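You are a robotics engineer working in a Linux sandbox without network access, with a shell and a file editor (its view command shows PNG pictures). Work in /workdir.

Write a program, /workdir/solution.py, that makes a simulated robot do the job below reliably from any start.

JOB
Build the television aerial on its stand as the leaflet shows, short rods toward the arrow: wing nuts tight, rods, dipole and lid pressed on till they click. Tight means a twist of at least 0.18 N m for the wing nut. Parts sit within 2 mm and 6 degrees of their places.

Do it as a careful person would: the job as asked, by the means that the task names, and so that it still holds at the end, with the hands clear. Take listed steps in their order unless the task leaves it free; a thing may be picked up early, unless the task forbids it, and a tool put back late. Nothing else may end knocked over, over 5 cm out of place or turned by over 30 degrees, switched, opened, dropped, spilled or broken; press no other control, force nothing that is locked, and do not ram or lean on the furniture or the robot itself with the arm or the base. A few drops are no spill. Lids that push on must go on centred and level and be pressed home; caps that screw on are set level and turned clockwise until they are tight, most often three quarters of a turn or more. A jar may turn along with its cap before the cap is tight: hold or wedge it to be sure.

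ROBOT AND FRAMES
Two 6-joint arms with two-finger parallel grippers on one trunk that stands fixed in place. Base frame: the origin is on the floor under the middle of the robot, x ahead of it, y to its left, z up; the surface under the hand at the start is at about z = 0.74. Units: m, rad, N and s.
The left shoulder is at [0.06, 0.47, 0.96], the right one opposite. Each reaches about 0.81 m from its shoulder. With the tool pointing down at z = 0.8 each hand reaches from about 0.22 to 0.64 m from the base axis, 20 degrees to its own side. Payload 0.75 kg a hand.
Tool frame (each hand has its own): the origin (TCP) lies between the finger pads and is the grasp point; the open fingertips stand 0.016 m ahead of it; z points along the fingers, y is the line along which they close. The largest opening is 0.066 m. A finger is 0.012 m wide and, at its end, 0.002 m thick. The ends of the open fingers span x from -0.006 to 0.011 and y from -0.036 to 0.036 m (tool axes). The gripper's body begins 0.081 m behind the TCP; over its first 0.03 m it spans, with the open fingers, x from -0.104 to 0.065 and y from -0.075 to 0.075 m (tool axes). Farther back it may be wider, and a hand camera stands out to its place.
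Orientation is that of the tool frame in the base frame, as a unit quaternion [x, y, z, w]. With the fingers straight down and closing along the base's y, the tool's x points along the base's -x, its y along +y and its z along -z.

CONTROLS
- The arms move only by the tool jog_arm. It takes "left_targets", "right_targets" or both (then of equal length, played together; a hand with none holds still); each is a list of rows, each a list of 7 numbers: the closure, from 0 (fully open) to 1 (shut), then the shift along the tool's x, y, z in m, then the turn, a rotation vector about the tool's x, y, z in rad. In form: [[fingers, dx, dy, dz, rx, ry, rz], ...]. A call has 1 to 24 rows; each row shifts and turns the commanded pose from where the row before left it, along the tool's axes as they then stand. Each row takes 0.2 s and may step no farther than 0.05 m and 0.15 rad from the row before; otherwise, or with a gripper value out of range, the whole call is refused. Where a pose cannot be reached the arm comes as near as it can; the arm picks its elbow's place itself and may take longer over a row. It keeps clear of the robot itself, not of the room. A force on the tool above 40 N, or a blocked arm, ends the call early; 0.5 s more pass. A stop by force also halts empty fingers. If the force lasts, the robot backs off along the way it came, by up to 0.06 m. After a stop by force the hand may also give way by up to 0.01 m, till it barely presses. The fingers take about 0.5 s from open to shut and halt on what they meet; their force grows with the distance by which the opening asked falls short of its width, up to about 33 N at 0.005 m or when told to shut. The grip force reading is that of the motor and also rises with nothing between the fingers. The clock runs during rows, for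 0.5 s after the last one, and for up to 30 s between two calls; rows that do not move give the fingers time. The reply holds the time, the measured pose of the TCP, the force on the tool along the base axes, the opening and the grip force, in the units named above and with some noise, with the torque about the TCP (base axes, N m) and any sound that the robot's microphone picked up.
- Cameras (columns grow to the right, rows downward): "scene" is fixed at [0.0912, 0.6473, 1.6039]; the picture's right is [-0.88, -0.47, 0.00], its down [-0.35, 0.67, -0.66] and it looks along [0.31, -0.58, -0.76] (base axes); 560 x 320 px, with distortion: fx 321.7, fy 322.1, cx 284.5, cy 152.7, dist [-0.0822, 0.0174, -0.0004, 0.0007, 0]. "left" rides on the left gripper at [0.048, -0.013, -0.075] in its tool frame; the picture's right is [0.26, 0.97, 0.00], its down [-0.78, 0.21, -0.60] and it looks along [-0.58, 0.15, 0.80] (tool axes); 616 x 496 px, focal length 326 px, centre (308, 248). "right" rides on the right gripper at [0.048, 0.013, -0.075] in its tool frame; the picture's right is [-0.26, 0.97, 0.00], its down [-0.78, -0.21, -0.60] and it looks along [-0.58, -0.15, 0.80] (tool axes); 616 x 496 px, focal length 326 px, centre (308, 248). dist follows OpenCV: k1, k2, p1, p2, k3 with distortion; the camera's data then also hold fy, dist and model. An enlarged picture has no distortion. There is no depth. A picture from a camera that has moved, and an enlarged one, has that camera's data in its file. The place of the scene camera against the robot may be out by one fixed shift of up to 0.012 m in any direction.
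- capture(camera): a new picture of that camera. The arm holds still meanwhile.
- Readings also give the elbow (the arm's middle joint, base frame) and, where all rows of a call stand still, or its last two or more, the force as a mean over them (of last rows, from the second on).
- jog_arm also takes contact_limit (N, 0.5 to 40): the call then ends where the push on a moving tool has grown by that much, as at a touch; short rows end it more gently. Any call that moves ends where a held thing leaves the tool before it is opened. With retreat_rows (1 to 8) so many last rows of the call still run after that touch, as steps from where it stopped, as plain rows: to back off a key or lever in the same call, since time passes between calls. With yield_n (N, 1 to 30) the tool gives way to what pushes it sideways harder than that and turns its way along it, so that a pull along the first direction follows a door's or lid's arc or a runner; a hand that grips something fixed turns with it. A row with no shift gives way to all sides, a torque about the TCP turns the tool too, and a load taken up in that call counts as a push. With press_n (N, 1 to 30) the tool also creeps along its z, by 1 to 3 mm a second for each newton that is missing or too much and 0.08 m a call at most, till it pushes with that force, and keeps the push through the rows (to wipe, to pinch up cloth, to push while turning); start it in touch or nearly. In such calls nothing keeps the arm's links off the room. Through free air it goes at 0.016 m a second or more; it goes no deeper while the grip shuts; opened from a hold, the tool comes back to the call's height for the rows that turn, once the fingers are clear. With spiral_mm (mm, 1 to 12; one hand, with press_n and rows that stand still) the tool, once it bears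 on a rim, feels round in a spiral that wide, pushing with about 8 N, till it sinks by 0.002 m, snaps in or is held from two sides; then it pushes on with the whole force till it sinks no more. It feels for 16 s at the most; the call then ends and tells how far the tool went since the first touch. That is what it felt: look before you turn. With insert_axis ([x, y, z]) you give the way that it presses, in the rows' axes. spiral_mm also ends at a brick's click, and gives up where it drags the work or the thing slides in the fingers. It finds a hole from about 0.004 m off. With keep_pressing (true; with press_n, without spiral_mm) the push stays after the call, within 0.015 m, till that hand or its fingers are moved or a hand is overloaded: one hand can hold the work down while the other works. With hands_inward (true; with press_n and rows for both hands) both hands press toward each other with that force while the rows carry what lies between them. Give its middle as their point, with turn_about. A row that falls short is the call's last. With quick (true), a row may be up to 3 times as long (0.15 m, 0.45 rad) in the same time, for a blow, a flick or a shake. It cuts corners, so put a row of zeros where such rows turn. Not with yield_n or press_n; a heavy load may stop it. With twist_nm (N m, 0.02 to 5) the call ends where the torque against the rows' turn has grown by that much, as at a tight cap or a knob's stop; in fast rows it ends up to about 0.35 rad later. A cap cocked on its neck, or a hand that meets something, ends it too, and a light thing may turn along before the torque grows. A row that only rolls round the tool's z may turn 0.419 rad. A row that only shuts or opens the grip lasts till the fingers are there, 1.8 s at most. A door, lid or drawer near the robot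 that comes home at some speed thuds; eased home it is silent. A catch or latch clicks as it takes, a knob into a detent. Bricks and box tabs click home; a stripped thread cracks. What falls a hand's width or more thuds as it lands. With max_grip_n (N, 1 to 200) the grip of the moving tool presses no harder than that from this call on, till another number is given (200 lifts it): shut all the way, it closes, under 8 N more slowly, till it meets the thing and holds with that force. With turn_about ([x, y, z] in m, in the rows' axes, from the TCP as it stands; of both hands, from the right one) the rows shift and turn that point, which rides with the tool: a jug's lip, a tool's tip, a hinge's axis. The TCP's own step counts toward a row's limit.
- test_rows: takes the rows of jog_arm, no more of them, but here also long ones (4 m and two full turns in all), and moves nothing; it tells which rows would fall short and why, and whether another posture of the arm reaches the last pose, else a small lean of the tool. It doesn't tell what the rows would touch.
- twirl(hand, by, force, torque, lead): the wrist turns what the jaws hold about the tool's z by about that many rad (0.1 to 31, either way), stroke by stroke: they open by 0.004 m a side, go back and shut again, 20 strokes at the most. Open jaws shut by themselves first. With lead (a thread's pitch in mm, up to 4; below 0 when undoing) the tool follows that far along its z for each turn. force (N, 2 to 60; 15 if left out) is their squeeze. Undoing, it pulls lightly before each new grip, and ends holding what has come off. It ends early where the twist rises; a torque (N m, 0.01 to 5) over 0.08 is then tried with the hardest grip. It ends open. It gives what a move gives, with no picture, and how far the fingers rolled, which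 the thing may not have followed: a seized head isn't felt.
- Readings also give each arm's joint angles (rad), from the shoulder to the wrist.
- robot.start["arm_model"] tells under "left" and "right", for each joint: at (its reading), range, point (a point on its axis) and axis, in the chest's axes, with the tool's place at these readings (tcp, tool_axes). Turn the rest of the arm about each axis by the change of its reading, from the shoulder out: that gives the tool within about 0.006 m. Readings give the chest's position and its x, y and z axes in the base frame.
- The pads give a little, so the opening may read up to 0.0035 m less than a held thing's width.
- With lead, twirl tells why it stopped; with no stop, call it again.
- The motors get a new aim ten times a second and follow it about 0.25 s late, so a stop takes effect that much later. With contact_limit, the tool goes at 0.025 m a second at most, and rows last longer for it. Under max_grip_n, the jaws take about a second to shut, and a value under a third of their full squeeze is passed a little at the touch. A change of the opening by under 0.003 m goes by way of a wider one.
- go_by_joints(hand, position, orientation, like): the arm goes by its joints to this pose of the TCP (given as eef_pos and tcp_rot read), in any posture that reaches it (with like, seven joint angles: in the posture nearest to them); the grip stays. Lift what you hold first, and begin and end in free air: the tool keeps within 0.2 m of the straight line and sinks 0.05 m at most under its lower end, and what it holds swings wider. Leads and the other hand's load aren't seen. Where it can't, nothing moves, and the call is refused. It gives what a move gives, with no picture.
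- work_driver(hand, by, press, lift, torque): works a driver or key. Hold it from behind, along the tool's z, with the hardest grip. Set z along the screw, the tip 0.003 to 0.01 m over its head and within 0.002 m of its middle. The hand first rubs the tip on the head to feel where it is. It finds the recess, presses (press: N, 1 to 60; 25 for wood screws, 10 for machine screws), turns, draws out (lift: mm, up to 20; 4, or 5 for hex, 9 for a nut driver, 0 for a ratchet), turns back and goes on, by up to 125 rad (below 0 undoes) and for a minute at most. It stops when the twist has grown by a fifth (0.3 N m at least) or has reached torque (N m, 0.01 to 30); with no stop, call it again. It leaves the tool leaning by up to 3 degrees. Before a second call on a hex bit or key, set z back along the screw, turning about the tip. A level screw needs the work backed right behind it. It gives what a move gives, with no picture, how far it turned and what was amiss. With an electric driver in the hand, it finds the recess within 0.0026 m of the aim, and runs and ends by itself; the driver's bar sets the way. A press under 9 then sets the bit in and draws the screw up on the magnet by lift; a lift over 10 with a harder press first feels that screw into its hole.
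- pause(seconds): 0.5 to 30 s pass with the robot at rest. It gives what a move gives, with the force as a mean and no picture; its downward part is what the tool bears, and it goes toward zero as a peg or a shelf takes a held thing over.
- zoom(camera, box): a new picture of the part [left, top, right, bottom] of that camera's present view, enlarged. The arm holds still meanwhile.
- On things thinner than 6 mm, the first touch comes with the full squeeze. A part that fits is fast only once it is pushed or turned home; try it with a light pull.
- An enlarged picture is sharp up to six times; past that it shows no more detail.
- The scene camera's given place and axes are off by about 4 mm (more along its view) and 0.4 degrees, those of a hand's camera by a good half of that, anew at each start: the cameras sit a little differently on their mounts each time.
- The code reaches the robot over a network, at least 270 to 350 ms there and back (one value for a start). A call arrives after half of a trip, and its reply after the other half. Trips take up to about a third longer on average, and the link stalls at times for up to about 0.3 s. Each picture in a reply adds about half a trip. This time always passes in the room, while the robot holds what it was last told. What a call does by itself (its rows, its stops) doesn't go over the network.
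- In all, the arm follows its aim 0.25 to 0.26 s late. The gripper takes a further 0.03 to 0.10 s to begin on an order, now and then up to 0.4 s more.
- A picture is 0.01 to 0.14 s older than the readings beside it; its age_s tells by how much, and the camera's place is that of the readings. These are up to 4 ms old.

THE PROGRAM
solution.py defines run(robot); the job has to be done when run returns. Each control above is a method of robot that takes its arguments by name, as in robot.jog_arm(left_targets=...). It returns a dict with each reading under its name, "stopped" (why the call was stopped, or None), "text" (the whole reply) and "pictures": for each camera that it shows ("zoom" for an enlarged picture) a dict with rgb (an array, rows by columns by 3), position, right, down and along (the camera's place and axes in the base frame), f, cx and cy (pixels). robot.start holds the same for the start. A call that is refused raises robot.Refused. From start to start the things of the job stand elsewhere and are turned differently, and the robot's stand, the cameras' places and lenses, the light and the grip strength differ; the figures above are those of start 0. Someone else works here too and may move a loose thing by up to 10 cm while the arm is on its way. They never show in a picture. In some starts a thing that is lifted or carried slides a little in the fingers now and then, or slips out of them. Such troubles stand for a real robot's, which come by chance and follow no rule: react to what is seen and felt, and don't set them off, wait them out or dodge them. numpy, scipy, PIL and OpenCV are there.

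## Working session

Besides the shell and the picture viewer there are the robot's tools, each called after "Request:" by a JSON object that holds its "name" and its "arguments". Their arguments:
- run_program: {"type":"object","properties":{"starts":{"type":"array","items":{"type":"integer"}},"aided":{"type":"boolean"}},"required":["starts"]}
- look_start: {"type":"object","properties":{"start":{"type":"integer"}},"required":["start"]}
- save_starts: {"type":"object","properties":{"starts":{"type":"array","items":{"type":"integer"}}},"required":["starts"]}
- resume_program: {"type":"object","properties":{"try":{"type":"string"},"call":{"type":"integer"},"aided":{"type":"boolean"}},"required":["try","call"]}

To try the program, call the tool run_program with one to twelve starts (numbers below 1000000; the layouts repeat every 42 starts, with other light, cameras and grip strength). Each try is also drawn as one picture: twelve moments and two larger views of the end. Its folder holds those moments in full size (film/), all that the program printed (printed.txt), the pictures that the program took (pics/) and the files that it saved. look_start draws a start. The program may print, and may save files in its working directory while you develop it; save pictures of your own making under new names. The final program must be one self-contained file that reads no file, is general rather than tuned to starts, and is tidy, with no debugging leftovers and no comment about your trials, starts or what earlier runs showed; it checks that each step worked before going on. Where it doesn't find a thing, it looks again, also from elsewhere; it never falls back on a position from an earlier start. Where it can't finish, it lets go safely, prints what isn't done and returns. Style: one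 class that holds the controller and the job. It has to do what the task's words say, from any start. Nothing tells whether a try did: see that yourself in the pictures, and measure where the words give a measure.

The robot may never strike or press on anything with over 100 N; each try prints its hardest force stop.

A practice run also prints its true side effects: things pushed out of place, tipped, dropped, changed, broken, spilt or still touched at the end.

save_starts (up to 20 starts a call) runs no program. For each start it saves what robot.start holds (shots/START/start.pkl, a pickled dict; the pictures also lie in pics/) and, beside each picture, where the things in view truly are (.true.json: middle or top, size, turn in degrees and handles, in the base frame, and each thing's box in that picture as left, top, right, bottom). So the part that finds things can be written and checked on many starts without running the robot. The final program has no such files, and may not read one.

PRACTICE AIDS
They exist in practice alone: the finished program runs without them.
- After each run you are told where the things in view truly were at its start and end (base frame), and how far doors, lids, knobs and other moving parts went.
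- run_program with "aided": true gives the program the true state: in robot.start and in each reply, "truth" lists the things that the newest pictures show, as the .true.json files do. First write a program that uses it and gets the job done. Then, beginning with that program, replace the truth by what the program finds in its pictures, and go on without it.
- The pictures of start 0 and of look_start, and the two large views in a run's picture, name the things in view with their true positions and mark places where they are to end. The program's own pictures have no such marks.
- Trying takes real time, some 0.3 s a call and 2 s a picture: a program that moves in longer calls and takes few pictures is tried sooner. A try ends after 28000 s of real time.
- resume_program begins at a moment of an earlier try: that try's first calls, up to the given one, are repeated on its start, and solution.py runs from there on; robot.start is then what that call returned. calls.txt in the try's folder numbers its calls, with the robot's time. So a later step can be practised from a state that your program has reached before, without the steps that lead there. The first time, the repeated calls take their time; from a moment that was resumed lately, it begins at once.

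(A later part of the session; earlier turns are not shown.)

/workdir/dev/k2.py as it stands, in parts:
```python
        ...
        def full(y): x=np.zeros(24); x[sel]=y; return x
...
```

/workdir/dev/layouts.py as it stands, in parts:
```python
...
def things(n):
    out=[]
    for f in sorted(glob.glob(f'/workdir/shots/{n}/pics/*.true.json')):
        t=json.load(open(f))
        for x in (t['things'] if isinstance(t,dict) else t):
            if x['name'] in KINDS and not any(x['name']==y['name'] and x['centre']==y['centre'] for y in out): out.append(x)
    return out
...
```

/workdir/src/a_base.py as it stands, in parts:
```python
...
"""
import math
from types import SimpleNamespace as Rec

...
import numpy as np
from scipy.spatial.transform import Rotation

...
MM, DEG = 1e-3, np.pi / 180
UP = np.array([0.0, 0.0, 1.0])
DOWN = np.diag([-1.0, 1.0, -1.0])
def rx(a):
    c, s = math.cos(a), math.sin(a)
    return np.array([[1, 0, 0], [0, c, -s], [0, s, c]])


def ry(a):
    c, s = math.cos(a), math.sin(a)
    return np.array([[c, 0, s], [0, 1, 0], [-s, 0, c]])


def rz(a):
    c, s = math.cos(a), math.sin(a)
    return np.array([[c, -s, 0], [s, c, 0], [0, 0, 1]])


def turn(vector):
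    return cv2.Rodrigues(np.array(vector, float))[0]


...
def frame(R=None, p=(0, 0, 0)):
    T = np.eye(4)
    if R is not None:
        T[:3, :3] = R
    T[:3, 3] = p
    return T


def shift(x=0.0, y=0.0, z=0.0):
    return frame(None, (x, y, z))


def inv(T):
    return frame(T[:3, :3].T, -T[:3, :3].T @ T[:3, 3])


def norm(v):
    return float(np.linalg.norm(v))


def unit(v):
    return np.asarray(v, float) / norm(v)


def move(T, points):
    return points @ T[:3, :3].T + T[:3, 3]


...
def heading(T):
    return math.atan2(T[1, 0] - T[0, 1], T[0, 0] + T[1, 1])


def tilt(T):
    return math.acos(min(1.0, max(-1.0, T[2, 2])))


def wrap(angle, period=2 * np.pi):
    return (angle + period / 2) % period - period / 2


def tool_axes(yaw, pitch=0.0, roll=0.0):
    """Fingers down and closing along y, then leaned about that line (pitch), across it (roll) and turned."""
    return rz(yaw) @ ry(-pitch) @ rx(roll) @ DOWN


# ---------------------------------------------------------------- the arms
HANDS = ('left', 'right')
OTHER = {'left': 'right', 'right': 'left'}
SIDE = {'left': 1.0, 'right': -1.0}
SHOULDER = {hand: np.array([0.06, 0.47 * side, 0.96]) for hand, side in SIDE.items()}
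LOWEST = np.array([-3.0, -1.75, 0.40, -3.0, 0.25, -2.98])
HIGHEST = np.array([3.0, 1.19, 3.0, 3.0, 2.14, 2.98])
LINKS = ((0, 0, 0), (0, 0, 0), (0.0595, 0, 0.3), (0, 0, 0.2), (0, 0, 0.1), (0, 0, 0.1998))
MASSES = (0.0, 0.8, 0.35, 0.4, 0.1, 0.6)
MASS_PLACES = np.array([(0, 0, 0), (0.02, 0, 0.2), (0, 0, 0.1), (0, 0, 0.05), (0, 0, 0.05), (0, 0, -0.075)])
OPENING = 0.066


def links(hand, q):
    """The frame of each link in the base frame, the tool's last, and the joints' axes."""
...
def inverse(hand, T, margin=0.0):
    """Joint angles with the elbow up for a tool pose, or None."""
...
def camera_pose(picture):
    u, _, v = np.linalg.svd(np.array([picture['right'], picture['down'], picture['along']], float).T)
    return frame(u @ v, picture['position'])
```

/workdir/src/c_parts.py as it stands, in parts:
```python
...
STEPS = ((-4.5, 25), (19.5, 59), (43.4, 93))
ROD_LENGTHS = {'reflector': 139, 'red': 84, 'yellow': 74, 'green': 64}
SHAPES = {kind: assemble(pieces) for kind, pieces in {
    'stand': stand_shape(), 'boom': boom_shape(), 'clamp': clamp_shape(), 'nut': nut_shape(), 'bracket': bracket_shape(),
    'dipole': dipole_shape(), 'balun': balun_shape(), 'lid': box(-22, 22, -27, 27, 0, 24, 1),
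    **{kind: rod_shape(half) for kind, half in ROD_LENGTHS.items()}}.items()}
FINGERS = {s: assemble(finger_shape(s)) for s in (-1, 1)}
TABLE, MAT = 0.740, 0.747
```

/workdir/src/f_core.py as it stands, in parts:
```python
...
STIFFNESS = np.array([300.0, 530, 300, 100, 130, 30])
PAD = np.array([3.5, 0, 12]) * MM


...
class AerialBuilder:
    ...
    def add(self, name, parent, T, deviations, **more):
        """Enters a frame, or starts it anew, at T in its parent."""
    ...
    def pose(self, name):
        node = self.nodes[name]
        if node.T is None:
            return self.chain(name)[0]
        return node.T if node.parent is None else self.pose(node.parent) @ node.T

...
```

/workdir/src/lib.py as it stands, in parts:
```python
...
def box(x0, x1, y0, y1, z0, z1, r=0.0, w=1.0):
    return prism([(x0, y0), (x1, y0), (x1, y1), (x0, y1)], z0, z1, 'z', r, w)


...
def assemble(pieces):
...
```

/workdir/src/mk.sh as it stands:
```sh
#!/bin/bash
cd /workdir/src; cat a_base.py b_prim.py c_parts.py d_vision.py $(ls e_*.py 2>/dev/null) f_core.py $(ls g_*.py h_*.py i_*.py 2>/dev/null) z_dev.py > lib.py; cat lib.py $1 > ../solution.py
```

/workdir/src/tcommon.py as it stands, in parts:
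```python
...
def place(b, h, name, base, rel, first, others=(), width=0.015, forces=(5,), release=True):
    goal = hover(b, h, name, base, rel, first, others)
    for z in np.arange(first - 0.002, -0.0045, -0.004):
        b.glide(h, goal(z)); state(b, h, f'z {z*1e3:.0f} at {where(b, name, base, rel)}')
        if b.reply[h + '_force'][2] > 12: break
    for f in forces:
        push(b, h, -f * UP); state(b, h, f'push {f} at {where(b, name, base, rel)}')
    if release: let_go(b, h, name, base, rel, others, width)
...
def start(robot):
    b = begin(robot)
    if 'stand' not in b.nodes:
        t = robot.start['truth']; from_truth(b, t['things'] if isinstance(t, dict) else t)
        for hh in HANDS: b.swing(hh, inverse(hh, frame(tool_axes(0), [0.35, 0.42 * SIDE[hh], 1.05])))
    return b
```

View /workdir/tmp/a.png

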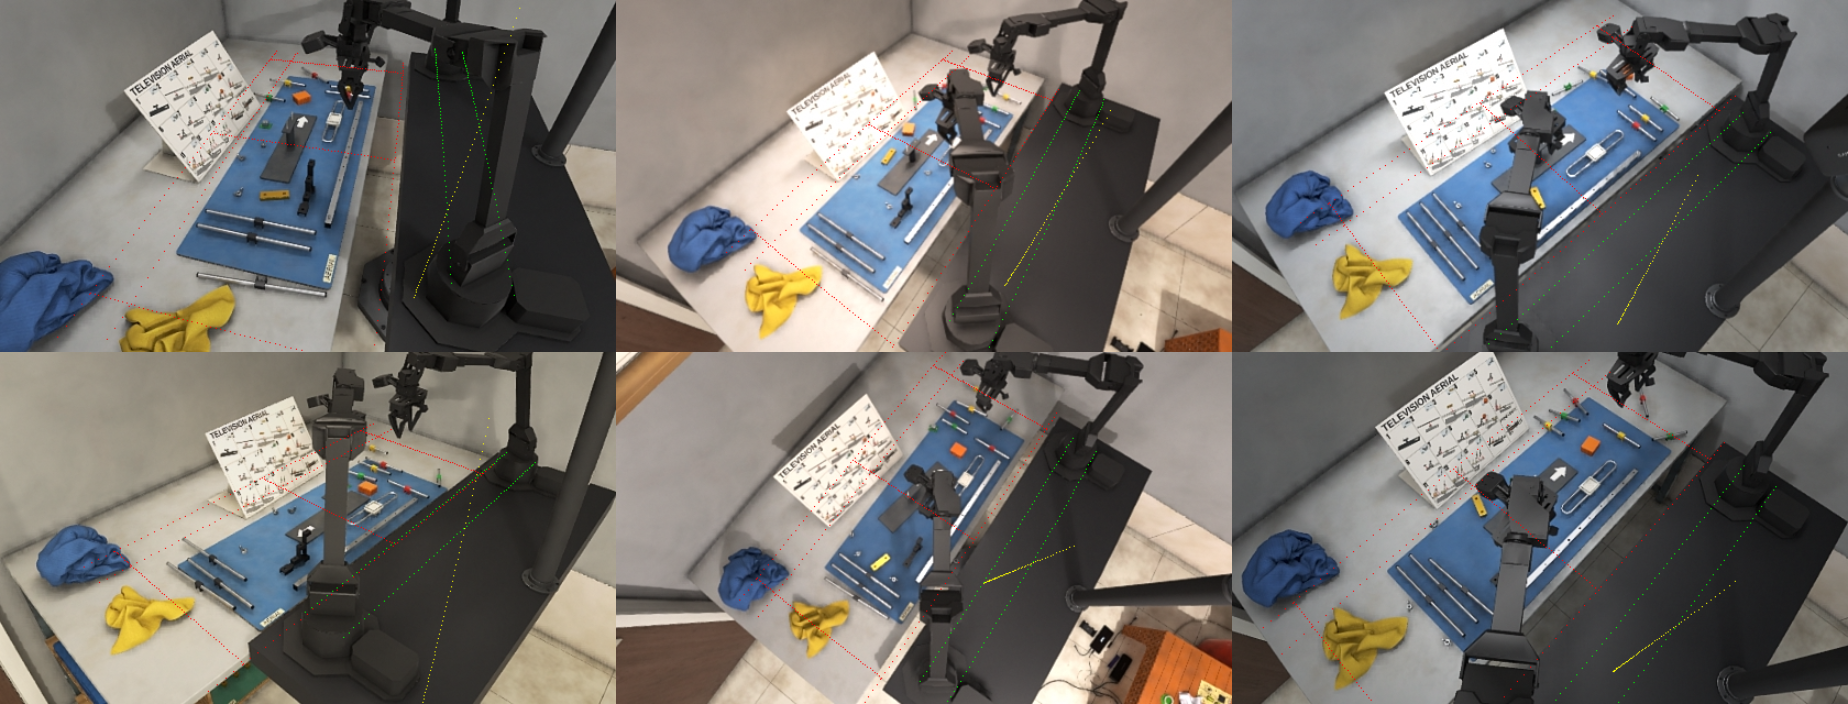

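```bash
cd /workdir/src; python - <<'E'
s=open('a_base.py').read()
s=s.replace('''def tool_axes(yaw, pitch=0.0, roll=0.0):
    """Fingers down and closing along y, then leaned about that line (pitch), across it (roll) and turned."""
    return rz(yaw) @ ry(-pitch) @ rx(roll) @ DOWN
''','''def tool_axes(yaw, pitch=0.0, roll=0.0):
    """Fingers down and closing along y, then leaned about that line (pitch), across it (roll) and turned."""
    return rz(yaw) @ rx(roll) @ ry(-pitch) @ DOWN


def lifted(T, height):
    return shift(z=height) @ T


def backed(T, distance):
    return T @ shift(z=-distance)


def turned(T, vector, point):
    """T turned about a point, both in the base frame."""
    R = turn(vector)
    return frame(R, point - R @ point) @ T
''')
s=s.replace("import math\n","import itertools\nimport math\n")
s=s.replace("OPENING = 0.066\n","OPENING = 0.066\nPAD = np.array([3.5, 0, 12]) * MM\n")
open('a_base.py','w').write(s)
s=open('f_core.py').read()
s=s.replace("PAD = np.array([3.5, 0, 12]) * MM\n","")
open('f_core.py','w').write(s)
E
cat > e_plan.py <<'E'
# ---------------------------------------------------------------- room for the hand
BODY = assemble(box(-16, 26, -77, 77, -96, -70) + box(24, 68, -26, 26, -92, -66) + box(-35, 32, -30, 30, -215, -60)
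                + box(-114, -33, -24, 24, -143, -98))
PLATE = np.array([(x, y, 0.835) for x in (0.08, 0.13, 0.175) for y in np.arange(-0.7, 0.7, 0.01)])


def surface_points(shape):
    """Points along the edges and across the faces of a shape's solids."""
    points = []
    for solid in shape.solids:
        on = np.abs(solid.corners @ solid.planes[:, :3].T - solid.planes[:, 3]) < 1e-6
        for (a, faces_a), (b, faces_b) in itertools.combinations(zip(solid.corners, on), 2):
            if (faces_a & faces_b).any():
                points.append(np.linspace(a, b, int(norm(a - b) / 0.004) + 2))
    points = np.vstack(points)
    return points[np.unique(np.round(points / 0.002), axis=0, return_index=True)[1]]


CLOUDS = {kind: surface_points(shape) for kind, shape in SHAPES.items()}


def distance(shape, points, far=0.03):
    """About how far the nearest of the points is from a shape, in its frame; far at the most."""
    low, high = shape.corners.min(0) - far, shape.corners.max(0) + far
    points = points[((points > low) & (points < high)).all(1)]
    return float((shape.planes[..., :3] @ points.T - shape.planes[..., 3:]).max(1).min(initial=far))


def lowest(shape, T):
    return float((shape.corners @ T[2, :3]).min() + T[2, 3])


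def fingertips_low(T, width):
    return min(lowest(FINGERS[s], T @ shift(y=s * width / 2)) for s in (-1, 1))


def hand_room(T, width, points):
    """The room that the hand has to spare among the points; the body needs more of it than the fingers."""
    p = move(inv(T), points)
    body = min(distance(BODY, p), lowest(BODY, T) - MAT)
    p[:, 1] = np.abs(p[:, 1]) - width / 2
    return min(distance(FINGERS[1], p) - 0.001, (body - 0.005) / 2)


def arm_room(hand, q, points):
    wrist, elbow = links(hand, q)[0][[4, 2], :3, 3]
    p = points[points[:, 2] > min(wrist[2], elbow[2]) - 0.07] - elbow
    along = wrist - elbow
    aside = p - np.outer(np.clip(p @ along / (along @ along), 0, 1), along)
    return float(np.linalg.norm(aside, axis=1).min(initial=1)) - 0.04


def lean(T):
    """How far the fingers are from pointing down."""
    return np.pi - tilt(T)


def strain(q, T):
    """How poor a posture is for fine work: a stretched arm, a leaning hand, joints near their ends."""
    if q is None or q[2] < 0.56 or lean(T) > 53 * DEG:
        return np.inf
    ends = np.maximum(0.3 - np.minimum(q - LOWEST, HIGHEST - q), 0)
    return (max(1.1 - q[2], 0) / 0.3) ** 2 + (lean(T) / (35 * DEG)) ** 2 + 10 * float(ends @ ends) + 0.1 * q[3] ** 2


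# ---------------------------------------------------------------- how the parts can be held, and where they go
def grips(point, width, yaw=0, fits=True, cost=0.0, pitches=range(-48, 49, 8), rolls=(0,)):
    """Ways to pinch a point of a part (mm and degrees). With those that fit, it can be mounted."""
    axes = [tool_axes((yaw + flip) * DEG, pitch * DEG, roll * DEG) for flip in (0, 180) for pitch in pitches for roll in rolls]
    return [Rec(G=frame(R, np.array(point) * MM - R @ PAD), width=width * MM, fits=fits, cost=cost) for R in axes]


ALL_ROUND = range(-180, 180, 15)
ROD_GRIPS = grips((0, 0, 18.5), 14, 90) + [grip for y in (-24, 24) for grip in (
    grips((0, y, 16), 9.7, 90, cost=2.0, pitches=range(-32, 33, 16), rolls=(-15, 0, 15))
    + grips((0, y, 16), 9.7, 90, False, 0.5, pitches=(-24, 0, 24), rolls=[r for r in ALL_ROUND if abs(r) > 15]))]
GRIPS = {
    'boom': grips((8, 0, 8.5), 15),
    'clamp': grips((0, 0, 7.5), 22) + grips((-22, 0, 7.5), 22, fits=False, cost=0.5) + grips((22, 0, 7.5), 22, fits=False, cost=0.5),
    'nut': grips((0, 0, 5), 14.5) + grips((0, 0, 12), 32, 90, False, 0.5, ALL_ROUND),
    'bracket': grips((-4.5, 0, 21), 14.8) + grips((19.5, 0, 53), 14.8, cost=0.7),
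    'dipole': grips((0, 0, 20), 44.6, 90) + grips((0, 0, 20), 54, cost=0.5),
    'balun': grips((0, 0, 15), 16, 90) + grips((0, 0, 15), 21.2),
    'lid': grips((0, 0, 14), 44, 90) + grips((0, 0, 14), 54, cost=0.5),
    **dict.fromkeys(ROD_LENGTHS, ROD_GRIPS)}
SMALL = ('clamp', 'nut', 'balun', 'lid')


def step(kind, on, x, z, first, turns=2):
    """A part's seat (mm) on another, how far above it they first meet, and in how many ways it can be turned there."""
    seats = [frame(rz(2 * np.pi * k / turns), (x * MM, 0, z * MM)) for k in range(turns)]
    return Rec(kind=kind, on=on, seats=seats, first=first * MM)


LEAFLET = [
    step('boom', 'stand', -10.1, 85.8, 26.2, 1), step('clamp', 'boom', 0, 6, 11.2),
    step('nut', 'boom', -25, 23.6, 2.6, 18), step('nut', 'boom', 25, 23.6, 2.6, 18),
    step('bracket', 'boom', -220.5, 5.5, 13, 1), step('nut', 'boom', -265, 25.4, 2.6, 18),
    step('dipole', 'boom', -125, 0.2, 14.8), step('balun', 'dipole', 0, 22, 8), step('lid', 'dipole', 0, 22, 6),
    *[step('reflector', 'bracket', x, top - 9.1, 9.1) for x, top in STEPS],
    *[step(kind, 'boom', x, 5.9, 9.1) for kind, places in (('red', (-68, 70)), ('yellow', (125, 180)), ('green', (235, 290))) for x in places]]


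E
cat > g_plan.py <<'E'

    # ---- planning
    def layout(self):
        """Each part's kind and pose."""
        return {name: (node.kind, self.pose(name)) for name, node in self.nodes.items() if node.kind}

    def obstacles(self, layout, without=None):
        return np.vstack([PLATE] + [move(T, CLOUDS[kind]) for name, (kind, T) in layout.items() if name != without])

    def posture_cost(self, hand, T, width, points, rise=0.025):
        """How hard it is to work with the tool at T, come to it along the fingers and leave it upward."""
        q = inverse(hand, T, 0.04)
        cost = strain(q, T)
        if cost == np.inf or inverse(hand, lifted(T, rise), 0.02) is None or inverse(hand, backed(T, 0.05), 0.02) is None:
            return np.inf
        near = points[np.abs(points - backed(T, 0.06)[:3, 3]).max(1) < 0.17]
        room = np.inf
        for U in (T, backed(T, 0.02), backed(T, 0.045), lifted(T, rise)):
            room = min(room, hand_room(U, width, near))
            if room < 0:
                return np.inf
        if arm_room(hand, q, points) < 0.005:
            return np.inf
        return cost + 2 * max(1 - room / 0.003, 0)

    def pick_option(self, hand, grip, kind, T, points):
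        """The best way to take a part that lies at T with this grip. A small one may be turned a little by the jaws."""
        floor, best = max(lowest(SHAPES[kind], T), TABLE), None
        plain = T @ grip.G
        if lean(plain) > 53 * DEG or norm(plain[:2, 3] - SHOULDER[hand][:2]) > 0.76:
            return None
        for twist in (0, 12, -12, 24, -24) if kind in SMALL else (0,):
            cost = grip.cost + abs(twist) / 15
            tool = turned(plain, twist * DEG * UP, move(plain, PAD))
            if cost + strain(inverse(hand, tool, 0.04), tool) >= (best.cost if best else np.inf):
                continue
            own = np.vstack([points, move(T, CLOUDS[kind])])
            for gap, more in ((0.007, 0), (0.011, 0.2), (0.004, 0.8)):
                opening = min(grip.width + 2 * gap, OPENING)
                higher = max(floor + 0.0012 - fingertips_low(tool, opening), 0)
                total = cost + more + self.posture_cost(hand, lifted(tool, higher), opening, own) if higher < 0.003 else np.inf
                if total < (best.cost if best else np.inf):
                    best = Rec(cost=total, hand=hand, grip=grip, G=inv(T) @ lifted(tool, higher), opening=opening)
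                    break
        return best

    def seat_option(self, hand, G, width, step, fixture, points):
        """The cost and the seat that suit a part held so best."""
        ranked = sorted((strain(inverse(hand, fixture @ seat @ G, 0.04), fixture @ seat @ G), k) for k, seat in enumerate(step.seats))
        costs = [(self.posture_cost(hand, fixture @ step.seats[k] @ G, width + 0.007, points, step.first + 0.008), k)
                 for cost, k in ranked[:4] if cost < np.inf]
        cost, k = min(costs, default=(np.inf, 0))
        return cost, step.seats[k]

    def seatings(self, step, fixture, points):
        """The hands and grips with which a step can be done, the best first."""
        options = [Rec(hand=hand, grip=grip, cost=1.5 * self.seat_option(hand, grip.G, grip.width, step, fixture, points)[0])
                   for hand in HANDS for grip in GRIPS[step.kind] if grip.fits]
        return sorted([o for o in options if o.cost < np.inf], key=lambda o: o.cost + o.grip.cost)

    def direct_way(self, kind, T, points, seatings):
        """The best pick of a part at T after which it can be mounted at once."""
        best = None
        for seating in seatings:
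            if best and seating.cost + seating.grip.cost >= best.cost:
                break
            option = self.pick_option(seating.hand, seating.grip, kind, T, points)
            if option and (best is None or option.cost + seating.cost < best.cost):
                best = Rec(**{**vars(option), 'cost': option.cost + seating.cost, 'stage': None})
        return best

    def free_spots(self, points):
        """Places on the mat, each with its distance to the nearest thing that stands there or hangs over it."""
        spots = move(self.mat, np.array([(x, y, 0) for x in np.arange(-0.15, 0.16, 0.025) for y in np.arange(-0.4, 0.41, 0.025)]))
        spots[:, 2] = MAT
        clear = cKDTree(points[:, :2]).query(spots[:, :2])[0]
        return spots[clear > 0.022], clear[clear > 0.022]

    def staging(self, kind, hand, G, width, now, then, seatings):
        """Where to set a held part down upright so that it is easy to take up again for its step.

        now and then are the obstacles at the two times."""
        spots, clear = self.free_spots(np.vstack([now, then]))
        takers = {s.hand for s in seatings[:6]}
        stretch = {h: np.maximum(np.linalg.norm(spots[:, :2] - SHOULDER[h][:2], axis=1) - 0.5, 0) / 0.06 for h in HANDS}
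        rank = stretch[hand] ** 2 + np.min([stretch[h] for h in takers], 0) ** 2 + np.maximum(0.06 - clear, 0) / 0.02
        ease = max(lean(G) - 48 * DEG, 0)
        if ease > 13 * DEG:
            return None
        held = turned(np.eye(4), ease * unit(np.cross(G[:3, 2], -UP)), np.zeros(3)) if ease else np.eye(4)
        held = lifted(held, -lowest(SHAPES[kind], held) + lowest(SHAPES[kind], np.eye(4)))
        found = []
        for k in np.argsort(rank)[:120]:
            near = [p[np.abs(p - spots[k]).max(1) < 0.32] for p in (now, then)]
            stages = [frame(rz(a), spots[k]) for a in heading(self.mat) + np.arange(12) * 30 * DEG]
            rough = [strain(inverse(hand, S @ held @ G, 0.04), S @ held @ G)
                     + min(s.cost + strain(inverse(s.hand, S @ s.grip.G, 0.04), S @ s.grip.G) for s in seatings[:12]) for S in stages]
            for cost, S in sorted(zip(rough, stages), key=lambda item: item[0]):
                room = min(distance(SHAPES[kind], move(inv(S), p)) for p in near) if cost < np.inf else 0
                if room < 0.012 or not self.on_table(kind, S):
                    continue
                cost = self.posture_cost(hand, S @ held @ G, width + 0.008, near[0]) + (0.03 - room) / 0.01 + 0.3 * rank[k]
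                way = self.direct_way(kind, S, near[1], seatings[:12]) if cost < np.inf else None
                if way:
                    found.append(Rec(cost=cost + way.cost, T=S @ held))
                    break
            if len(found) == 6:
                break
        return min(found, key=lambda o: o.cost, default=None)

    def on_table(self, kind, T):
        """Whether a part at T has its foot on the mat and keeps off the leaflet behind it."""
        corners = move(inv(self.mat) @ T, SHAPES[kind].corners)
        foot = corners[corners[:, 2] < corners[:, 2].min() + 0.002]
        return (np.abs(foot[:, :2]) < MAT_SIZE / 2 - 0.015).all() and np.abs(corners[:, 0]).max() < MAT_SIZE[0] / 2 + 0.01

    def staged_way(self, kind, T, now, then, seatings):
        """The best pick of a part at T for setting it down at a better place."""
        picks = [self.pick_option(hand, grip, kind, T, now) for hand in HANDS for grip in GRIPS[kind] if lean(grip.G) < 61 * DEG]
        found = []
        for option in sorted(filter(None, picks), key=lambda o: o.cost + lean(o.grip.G))[:8]:
            stage = self.staging(kind, option.hand, option.grip.G, option.grip.width, now, then, seatings)
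            if stage:
                found.append(Rec(**{**vars(option), 'cost': option.cost + stage.cost + 3, 'stage': stage.T}))
            if len(found) == 2:
                break
        return min(found, key=lambda o: o.cost, default=None)

    def foresee(self, index):
        """The layout as it will be when a step's turn has come, and the pose of what that step builds on."""
        layout, used = self.layout(), set(self.mounted)
        for k in range(len(self.mounted), index):
            step = LEAFLET[k]
            name = next((n for n, (kind, _) in layout.items() if kind == step.kind and n not in used), f'{step.kind} {k}')
            used.add(name)
            layout[step.kind if step.kind in SINGLE else name] = (step.kind, layout[step.on][1] @ step.seats[0])
        return layout, layout[LEAFLET[index].on][1]
E
python - <<'E'
s=open('/workdir/src/a_base.py').read()
s=s.replace("from scipy.spatial.transform","from scipy.spatial import cKDTree\nfrom scipy.spatial.transform"); open('/workdir/src/a_base.py','w').write(s)
s=open('/workdir/src/c_parts.py').read()
s=s.replace("TABLE, MAT = 0.740, 0.747\n","TABLE, MAT, MAT_SIZE = 0.740, 0.747, np.array([0.38, 0.88])\nSINGLE = ('stand', 'boom', 'clamp', 'bracket', 'dipole', 'balun', 'lid')\n"); open('/workdir/src/c_parts.py','w').write(s)
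E
./mk.sh t9.py; cd ..; cat > tmp/an.py <<'E'
exec(open('/workdir/dev/layouts.py').read().split("if __name__")[0])
# measure the mat from the scene camera
for n in range(20):
    s=pickle.load(open(f'/workdir/shots/{n}/start.pkl','rb')); p=s['pictures']['scene']; C=inv(camera_pose(p))
    K=np.array([[p['f'],0,p['cx']-.5],[0,p.get('fy',p['f']),p['cy']-.5],[0,0,1]])
    X,Y=np.meshgrid(np.arange(0.15,0.75,0.002),np.arange(-0.65,0.7,0.002)); P=move(C,np.c_[X.ravel(),Y.ravel(),np.full(X.size,MAT)])
    uv=cv2.projectPoints(P,np.zeros(3),np.zeros(3),K,np.array(p['dist'],float))[0].reshape(X.shape+(2,)).astype(np.float32)
    im=cv2.remap(p['rgb'],uv[...,0],uv[...,1],cv2.INTER_LINEAR).astype(float); m=((im[...,2]-im[...,0])>0.25*im[...,2])&(im[...,2]>50)&(im[...,1]>im[...,0]+8)
    m=cv2.morphologyEx(m.astype(np.uint8),cv2.MORPH_OPEN,np.ones((4,4))); pts=np.c_[X[m>0],Y[m>0]].astype(np.float32)
    (cx,cy),(w,h),a=cv2.minAreaRect(pts); st=[t for t in things(n) if t['name']=='aerial stand'][0]
    if w>h: w,h,a=h,w,a-90
    print(n,np.round([cx,cy,w,h,wrap(a,180)],3),st['centre'],st['yaw'])
E
python tmp/an.py
```

```text
0 [ 0.47 -0.03  0.36  0.9  -0.43] [0.506, -0.027, 0.803] -91.0
1 [0.49 0.01 0.37 0.91 0.  ] [0.51, 0.015, 0.803] -90.0
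2 [ 0.49  0.18  0.5   1.04 -0.39] [0.46, 0.115, 0.803] -90.0
3 [ 0.45  0.13  0.48  1.17 -8.02] [0.46, 0.015, 0.803] -90.0
4 [0.48 0.06 0.36 0.89 0.55] [0.51, 0.065, 0.803] -90.0
5 [0.5  0.12 0.5  1.11 0.  ] [0.46, 0.015, 0.803] -90.0
6 [ 0.48  0.09  0.36  0.91 -0.55] [0.505, 0.075, 0.803] -91.0
7 [ 0.51  0.1   0.45  1.03 -1.36] [0.508, 0.077, 0.803] -91.0
8 [0.48 0.05 0.36 0.89 0.  ] [0.51, 0.065, 0.803] -90.0
9 [ 0.5   0.12  0.5   1.12 -0.15] [0.46, 0.015, 0.803] -90.0
10 [0.48 0.   0.36 0.91 0.16] [0.51, 0.015, 0.803] -90.0
11 [0.5  0.19 0.5  1.02 0.  ] [0.46, 0.115, 0.803] -90.0
12 [ 0.49  0.15  0.51  1.09 -0.19] [0.443, 0.035, 0.803] 92.0
13 [ 0.5   0.18  0.49  1.05 -0.45] [0.452, 0.124, 0.803] -90.0
14 [ 0.48  0.05  0.43  1.04 -6.19] [0.51, -0.035, 0.803] -90.0
15 [ 0.45  0.1   0.47  1.2  -8.02] [0.482, -0.015, 0.803] -99.0
16 [ 0.5  -0.09  0.36  0.9   0.  ] [0.51, -0.085, 0.803] -90.0
17 [ 0.5   0.18  0.49  1.04 -0.46] [0.46, 0.115, 0.803] -90.0
18 [0.49 0.   0.37 0.91 0.  ] [0.51, 0.015, 0.803] -90.0
19 [0.47 0.07 0.36 0.89 0.  ] [0.51, 0.065, 0.803] -90.0
```

```bash
cd /workdir; ls; ls src dev; wc -l src/*.py; cat src/mk.sh; cat src/a_base.py
```

```text
dev
pics
runs
shots
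solution.py
src
start0
stitch.py
tmp
dev:
P.json
ex.py
exp1.py
exp2.py
exp3.py
exp4.py
exp5.py
hand.py
k1.py
k2.py
k3.py
k4.py
k5.py
kin.py
layouts.py
look1.py
m1.py
m2.py
m3.py
m4.py
m5.py
shapes.py
sheet.py
tool.py
vis.py

src:
a_base.py
b_prim.py
c_parts.py
d_vision.py
e_plan.py
f_core.py
g_plan.py
lib.py
mk.sh
resume.txt
sheet.py
t1.py
t2.py
t3.py
t4.py
t5.py
t6.py
t7.py
t8.py
t9.py
tcommon.py
z_dev.py
   212 src/a_base.py
    85 src/b_prim.py
    82 src/c_parts.py
   188 src/d_vision.py
   103 src/e_plan.py
   254 src/f_core.py
   137 src/g_plan.py
  1130 src/lib.py
    16 src/sheet.py
    53 src/t1.py
    12 src/t2.py
    27 src/t3.py
    12 src/t4.py
    13 src/t5.py
    46 src/t6.py
    46 src/t7.py
    31 src/t8.py
    17 src/t9.py
    69 src/tcommon.py
    69 src/z_dev.py
  2602 total
#!/bin/bash
cd /workdir/src; cat a_base.py b_prim.py c_parts.py d_vision.py $(ls e_*.py 2>/dev/null) f_core.py $(ls g_*.py h_*.py i_*.py 2>/dev/null) z_dev.py > lib.py; cat lib.py $1 > ../solution.py
"""Builds the television aerial on its stand, in the order of the leaflet.

The parts are found in the hand cameras' pictures by fitting their edges. One Kalman filter keeps the poses of all
parts together with the errors of both arms, so that each picture also tells where the hand truly is.
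"""
import itertools
import math
from types import SimpleNamespace as Rec

import cv2
import numpy as np
from scipy.spatial import cKDTree
from scipy.spatial.transform import Rotation

# ---------------------------------------------------------------- frames
MM, DEG = 1e-3, np.pi / 180
UP = np.array([0.0, 0.0, 1.0])
DOWN = np.diag([-1.0, 1.0, -1.0])


def rx(a):
    c, s = math.cos(a), math.sin(a)
    return np.array([[1, 0, 0], [0, c, -s], [0, s, c]])


def ry(a):
    c, s = math.cos(a), math.sin(a)
    return np.array([[c, 0, s], [0, 1, 0], [-s, 0, c]])


def rz(a):
    c, s = math.cos(a), math.sin(a)
    return np.array([[c, -s, 0], [s, c, 0], [0, 0, 1]])


def turn(vector):
    return cv2.Rodrigues(np.array(vector, float))[0]


def rotvec(R):
    v = np.array([R[2, 1] - R[1, 2], R[0, 2] - R[2, 0], R[1, 0] - R[0, 1]]) / 2
    s, c = math.sqrt(v @ v), (R[0, 0] + R[1, 1] + R[2, 2] - 1) / 2
    if c < -0.9:
        return Rotation.from_matrix(R).as_rotvec()
    return v * (math.atan2(s, c) / s) if s > 1e-12 else v


def frame(R=None, p=(0, 0, 0)):
    T = np.eye(4)
    if R is not None:
        T[:3, :3] = R
    T[:3, 3] = p
    return T


def shift(x=0.0, y=0.0, z=0.0):
    return frame(None, (x, y, z))


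def inv(T):
    return frame(T[:3, :3].T, -T[:3, :3].T @ T[:3, 3])


def norm(v):
    return float(np.linalg.norm(v))


def unit(v):
    return np.asarray(v, float) / norm(v)


def move(T, points):
    return points @ T[:3, :3].T + T[:3, 3]


def nudge(T, x):
    """T after a shift x[:3] and a turn x[3:] in its own axes."""
    return T @ frame(turn(x[3:]), x[:3])


def offset(T, U):
    """The nudge that takes T to U."""
    D = inv(T) @ U
    return np.concatenate([D[:3, 3], rotvec(D[:3, :3])])


def adjoint(T):
    """Carries a nudge of a frame over to the frame that lies at T in it."""
    R, (x, y, z) = T[:3, :3].T, T[:3, 3]
    A = np.zeros((6, 6))
    A[:3, :3] = A[3:, 3:] = R
    A[:3, 3:] = R @ np.array([[0, z, -y], [-z, 0, x], [y, -x, 0]])
    return A


def spread(*values):
    """Six standard deviations from mm and degrees."""
    return np.array(values, float) * [MM, MM, MM, DEG, DEG, DEG]


def heading(T):
    return math.atan2(T[1, 0] - T[0, 1], T[0, 0] + T[1, 1])


def tilt(T):
    return math.acos(min(1.0, max(-1.0, T[2, 2])))


def wrap(angle, period=2 * np.pi):
    return (angle + period / 2) % period - period / 2


def tool_axes(yaw, pitch=0.0, roll=0.0):
    """Fingers down and closing along y, then leaned about that line (pitch), across it (roll) and turned."""
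    return rz(yaw) @ rx(roll) @ ry(-pitch) @ DOWN


def lifted(T, height):
    return shift(z=height) @ T


def backed(T, distance):
    return T @ shift(z=-distance)


def turned(T, vector, point):
    """T turned about a point, both in the base frame."""
    R = turn(vector)
    return frame(R, point - R @ point) @ T


# ---------------------------------------------------------------- the arms
HANDS = ('left', 'right')
OTHER = {'left': 'right', 'right': 'left'}
SIDE = {'left': 1.0, 'right': -1.0}
SHOULDER = {hand: np.array([0.06, 0.47 * side, 0.96]) for hand, side in SIDE.items()}
LOWEST = np.array([-3.0, -1.75, 0.40, -3.0, 0.25, -2.98])
HIGHEST = np.array([3.0, 1.19, 3.0, 3.0, 2.14, 2.98])
LINKS = ((0, 0, 0), (0, 0, 0), (0.0595, 0, 0.3), (0, 0, 0.2), (0, 0, 0.1), (0, 0, 0.1998))
MASSES = (0.0, 0.8, 0.35, 0.4, 0.1, 0.6)
MASS_PLACES = np.array([(0, 0, 0), (0.02, 0, 0.2), (0, 0, 0.1), (0, 0, 0.05), (0, 0, 0.05), (0, 0, -0.075)])
OPENING = 0.066
PAD = np.array([3.5, 0, 12]) * MM


def links(hand, q):
    """The frame of each link in the base frame, the tool's last, and the joints' axes."""
    T, frames, axes = frame(None, SHOULDER[hand]), [], []
    for i, link in enumerate(LINKS):
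        rolls = i in (0, 3, 5)
        T = T @ frame(rz(-SIDE[hand] * q[i]) if rolls else ry(q[i]), link)
        frames.append(T)
        axes.append(-SIDE[hand] * T[:3, 2] if rolls else T[:3, 1])
    return np.array(frames), np.array(axes)


def forward(hand, q):
    return links(hand, q)[0][-1]


def jacobian(hand, q):
    """The tool's nudge for a turn of each joint."""
    frames, axes = links(hand, q)
    R = frames[-1, :3, :3]
    return np.hstack([np.cross(axes, frames[-1, :3, 3] - frames[:, :3, 3]) @ R, axes @ R]).T


def gravity_load(hand, q):
    frames, axes = links(hand, q)
    places = np.einsum('kij,kj->ki', frames[:, :3, :3], MASS_PLACES) + frames[:, :3, 3]
    moments = [(np.array(MASSES[i:]) @ (places[i:] - frames[i, :3, 3])) for i in range(6)]
    return (np.cross(moments, -9.8 * UP) * axes).sum(1)


def inverse(hand, T, margin=0.0):
    """Joint angles with the elbow up for a tool pose, or None."""
    x, y, z = T[:3, 3] - 0.1998 * T[:3, 2] - SHOULDER[hand]
    upper, bend = math.hypot(0.0595, 0.3), math.atan2(0.0595, 0.3)
    cosine = (x * x + y * y + z * z - upper ** 2 - 0.09) / (0.6 * upper)
    if abs(cosine) > 1:
        return None
    waist, elbow = math.atan2(y, x), math.acos(cosine)
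    shoulder = math.atan2(math.hypot(x, y), z) - math.atan2(0.3 * math.sin(elbow), upper + 0.3 * cosine) - bend
    M, s = (rz(waist) @ ry(shoulder + elbow + bend)).T @ T[:3, :3], -SIDE[hand]
    q = np.array([s * waist, shoulder, elbow + bend, s * math.atan2(M[1, 2], M[0, 2]), tilt(M), s * math.atan2(M[2, 1], -M[2, 0])])
    return q if (q >= LOWEST + margin).all() and (q <= HIGHEST - margin).all() else None


def read_pose(reply, hand):
    return frame(Rotation.from_quat(reply[hand + '_tcp_rot']).as_matrix(), reply[hand + '_eef_pos'])


def joints_at(hand, q, T):
    """The joint angles near q that give the tool pose T."""
    for _ in range(2):
        q = q + np.linalg.lstsq(jacobian(hand, q), offset(forward(hand, q), T), rcond=1e-3)[0]
    return q


def read_joints(reply, hand):
    """Joint angles from the coarse joint readings, made finer by the tool's pose."""
    q = np.delete(np.array(reply[hand + '_joint angles'], float), 2)
    weight = 1 / np.array([1e-4, 1e-4, 1e-4, 8e-4, 8e-4, 8e-4])
    J = jacobian(hand, q) * weight[:, None]
    return q + np.linalg.solve(J.T @ J + np.eye(6) / 8e-4 ** 2, J.T @ (weight * offset(forward(hand, q), read_pose(reply, hand))))


def camera_pose(picture):
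    u, _, v = np.linalg.svd(np.array([picture['right'], picture['down'], picture['along']], float).T)
    return frame(u @ v, picture['position'])
```

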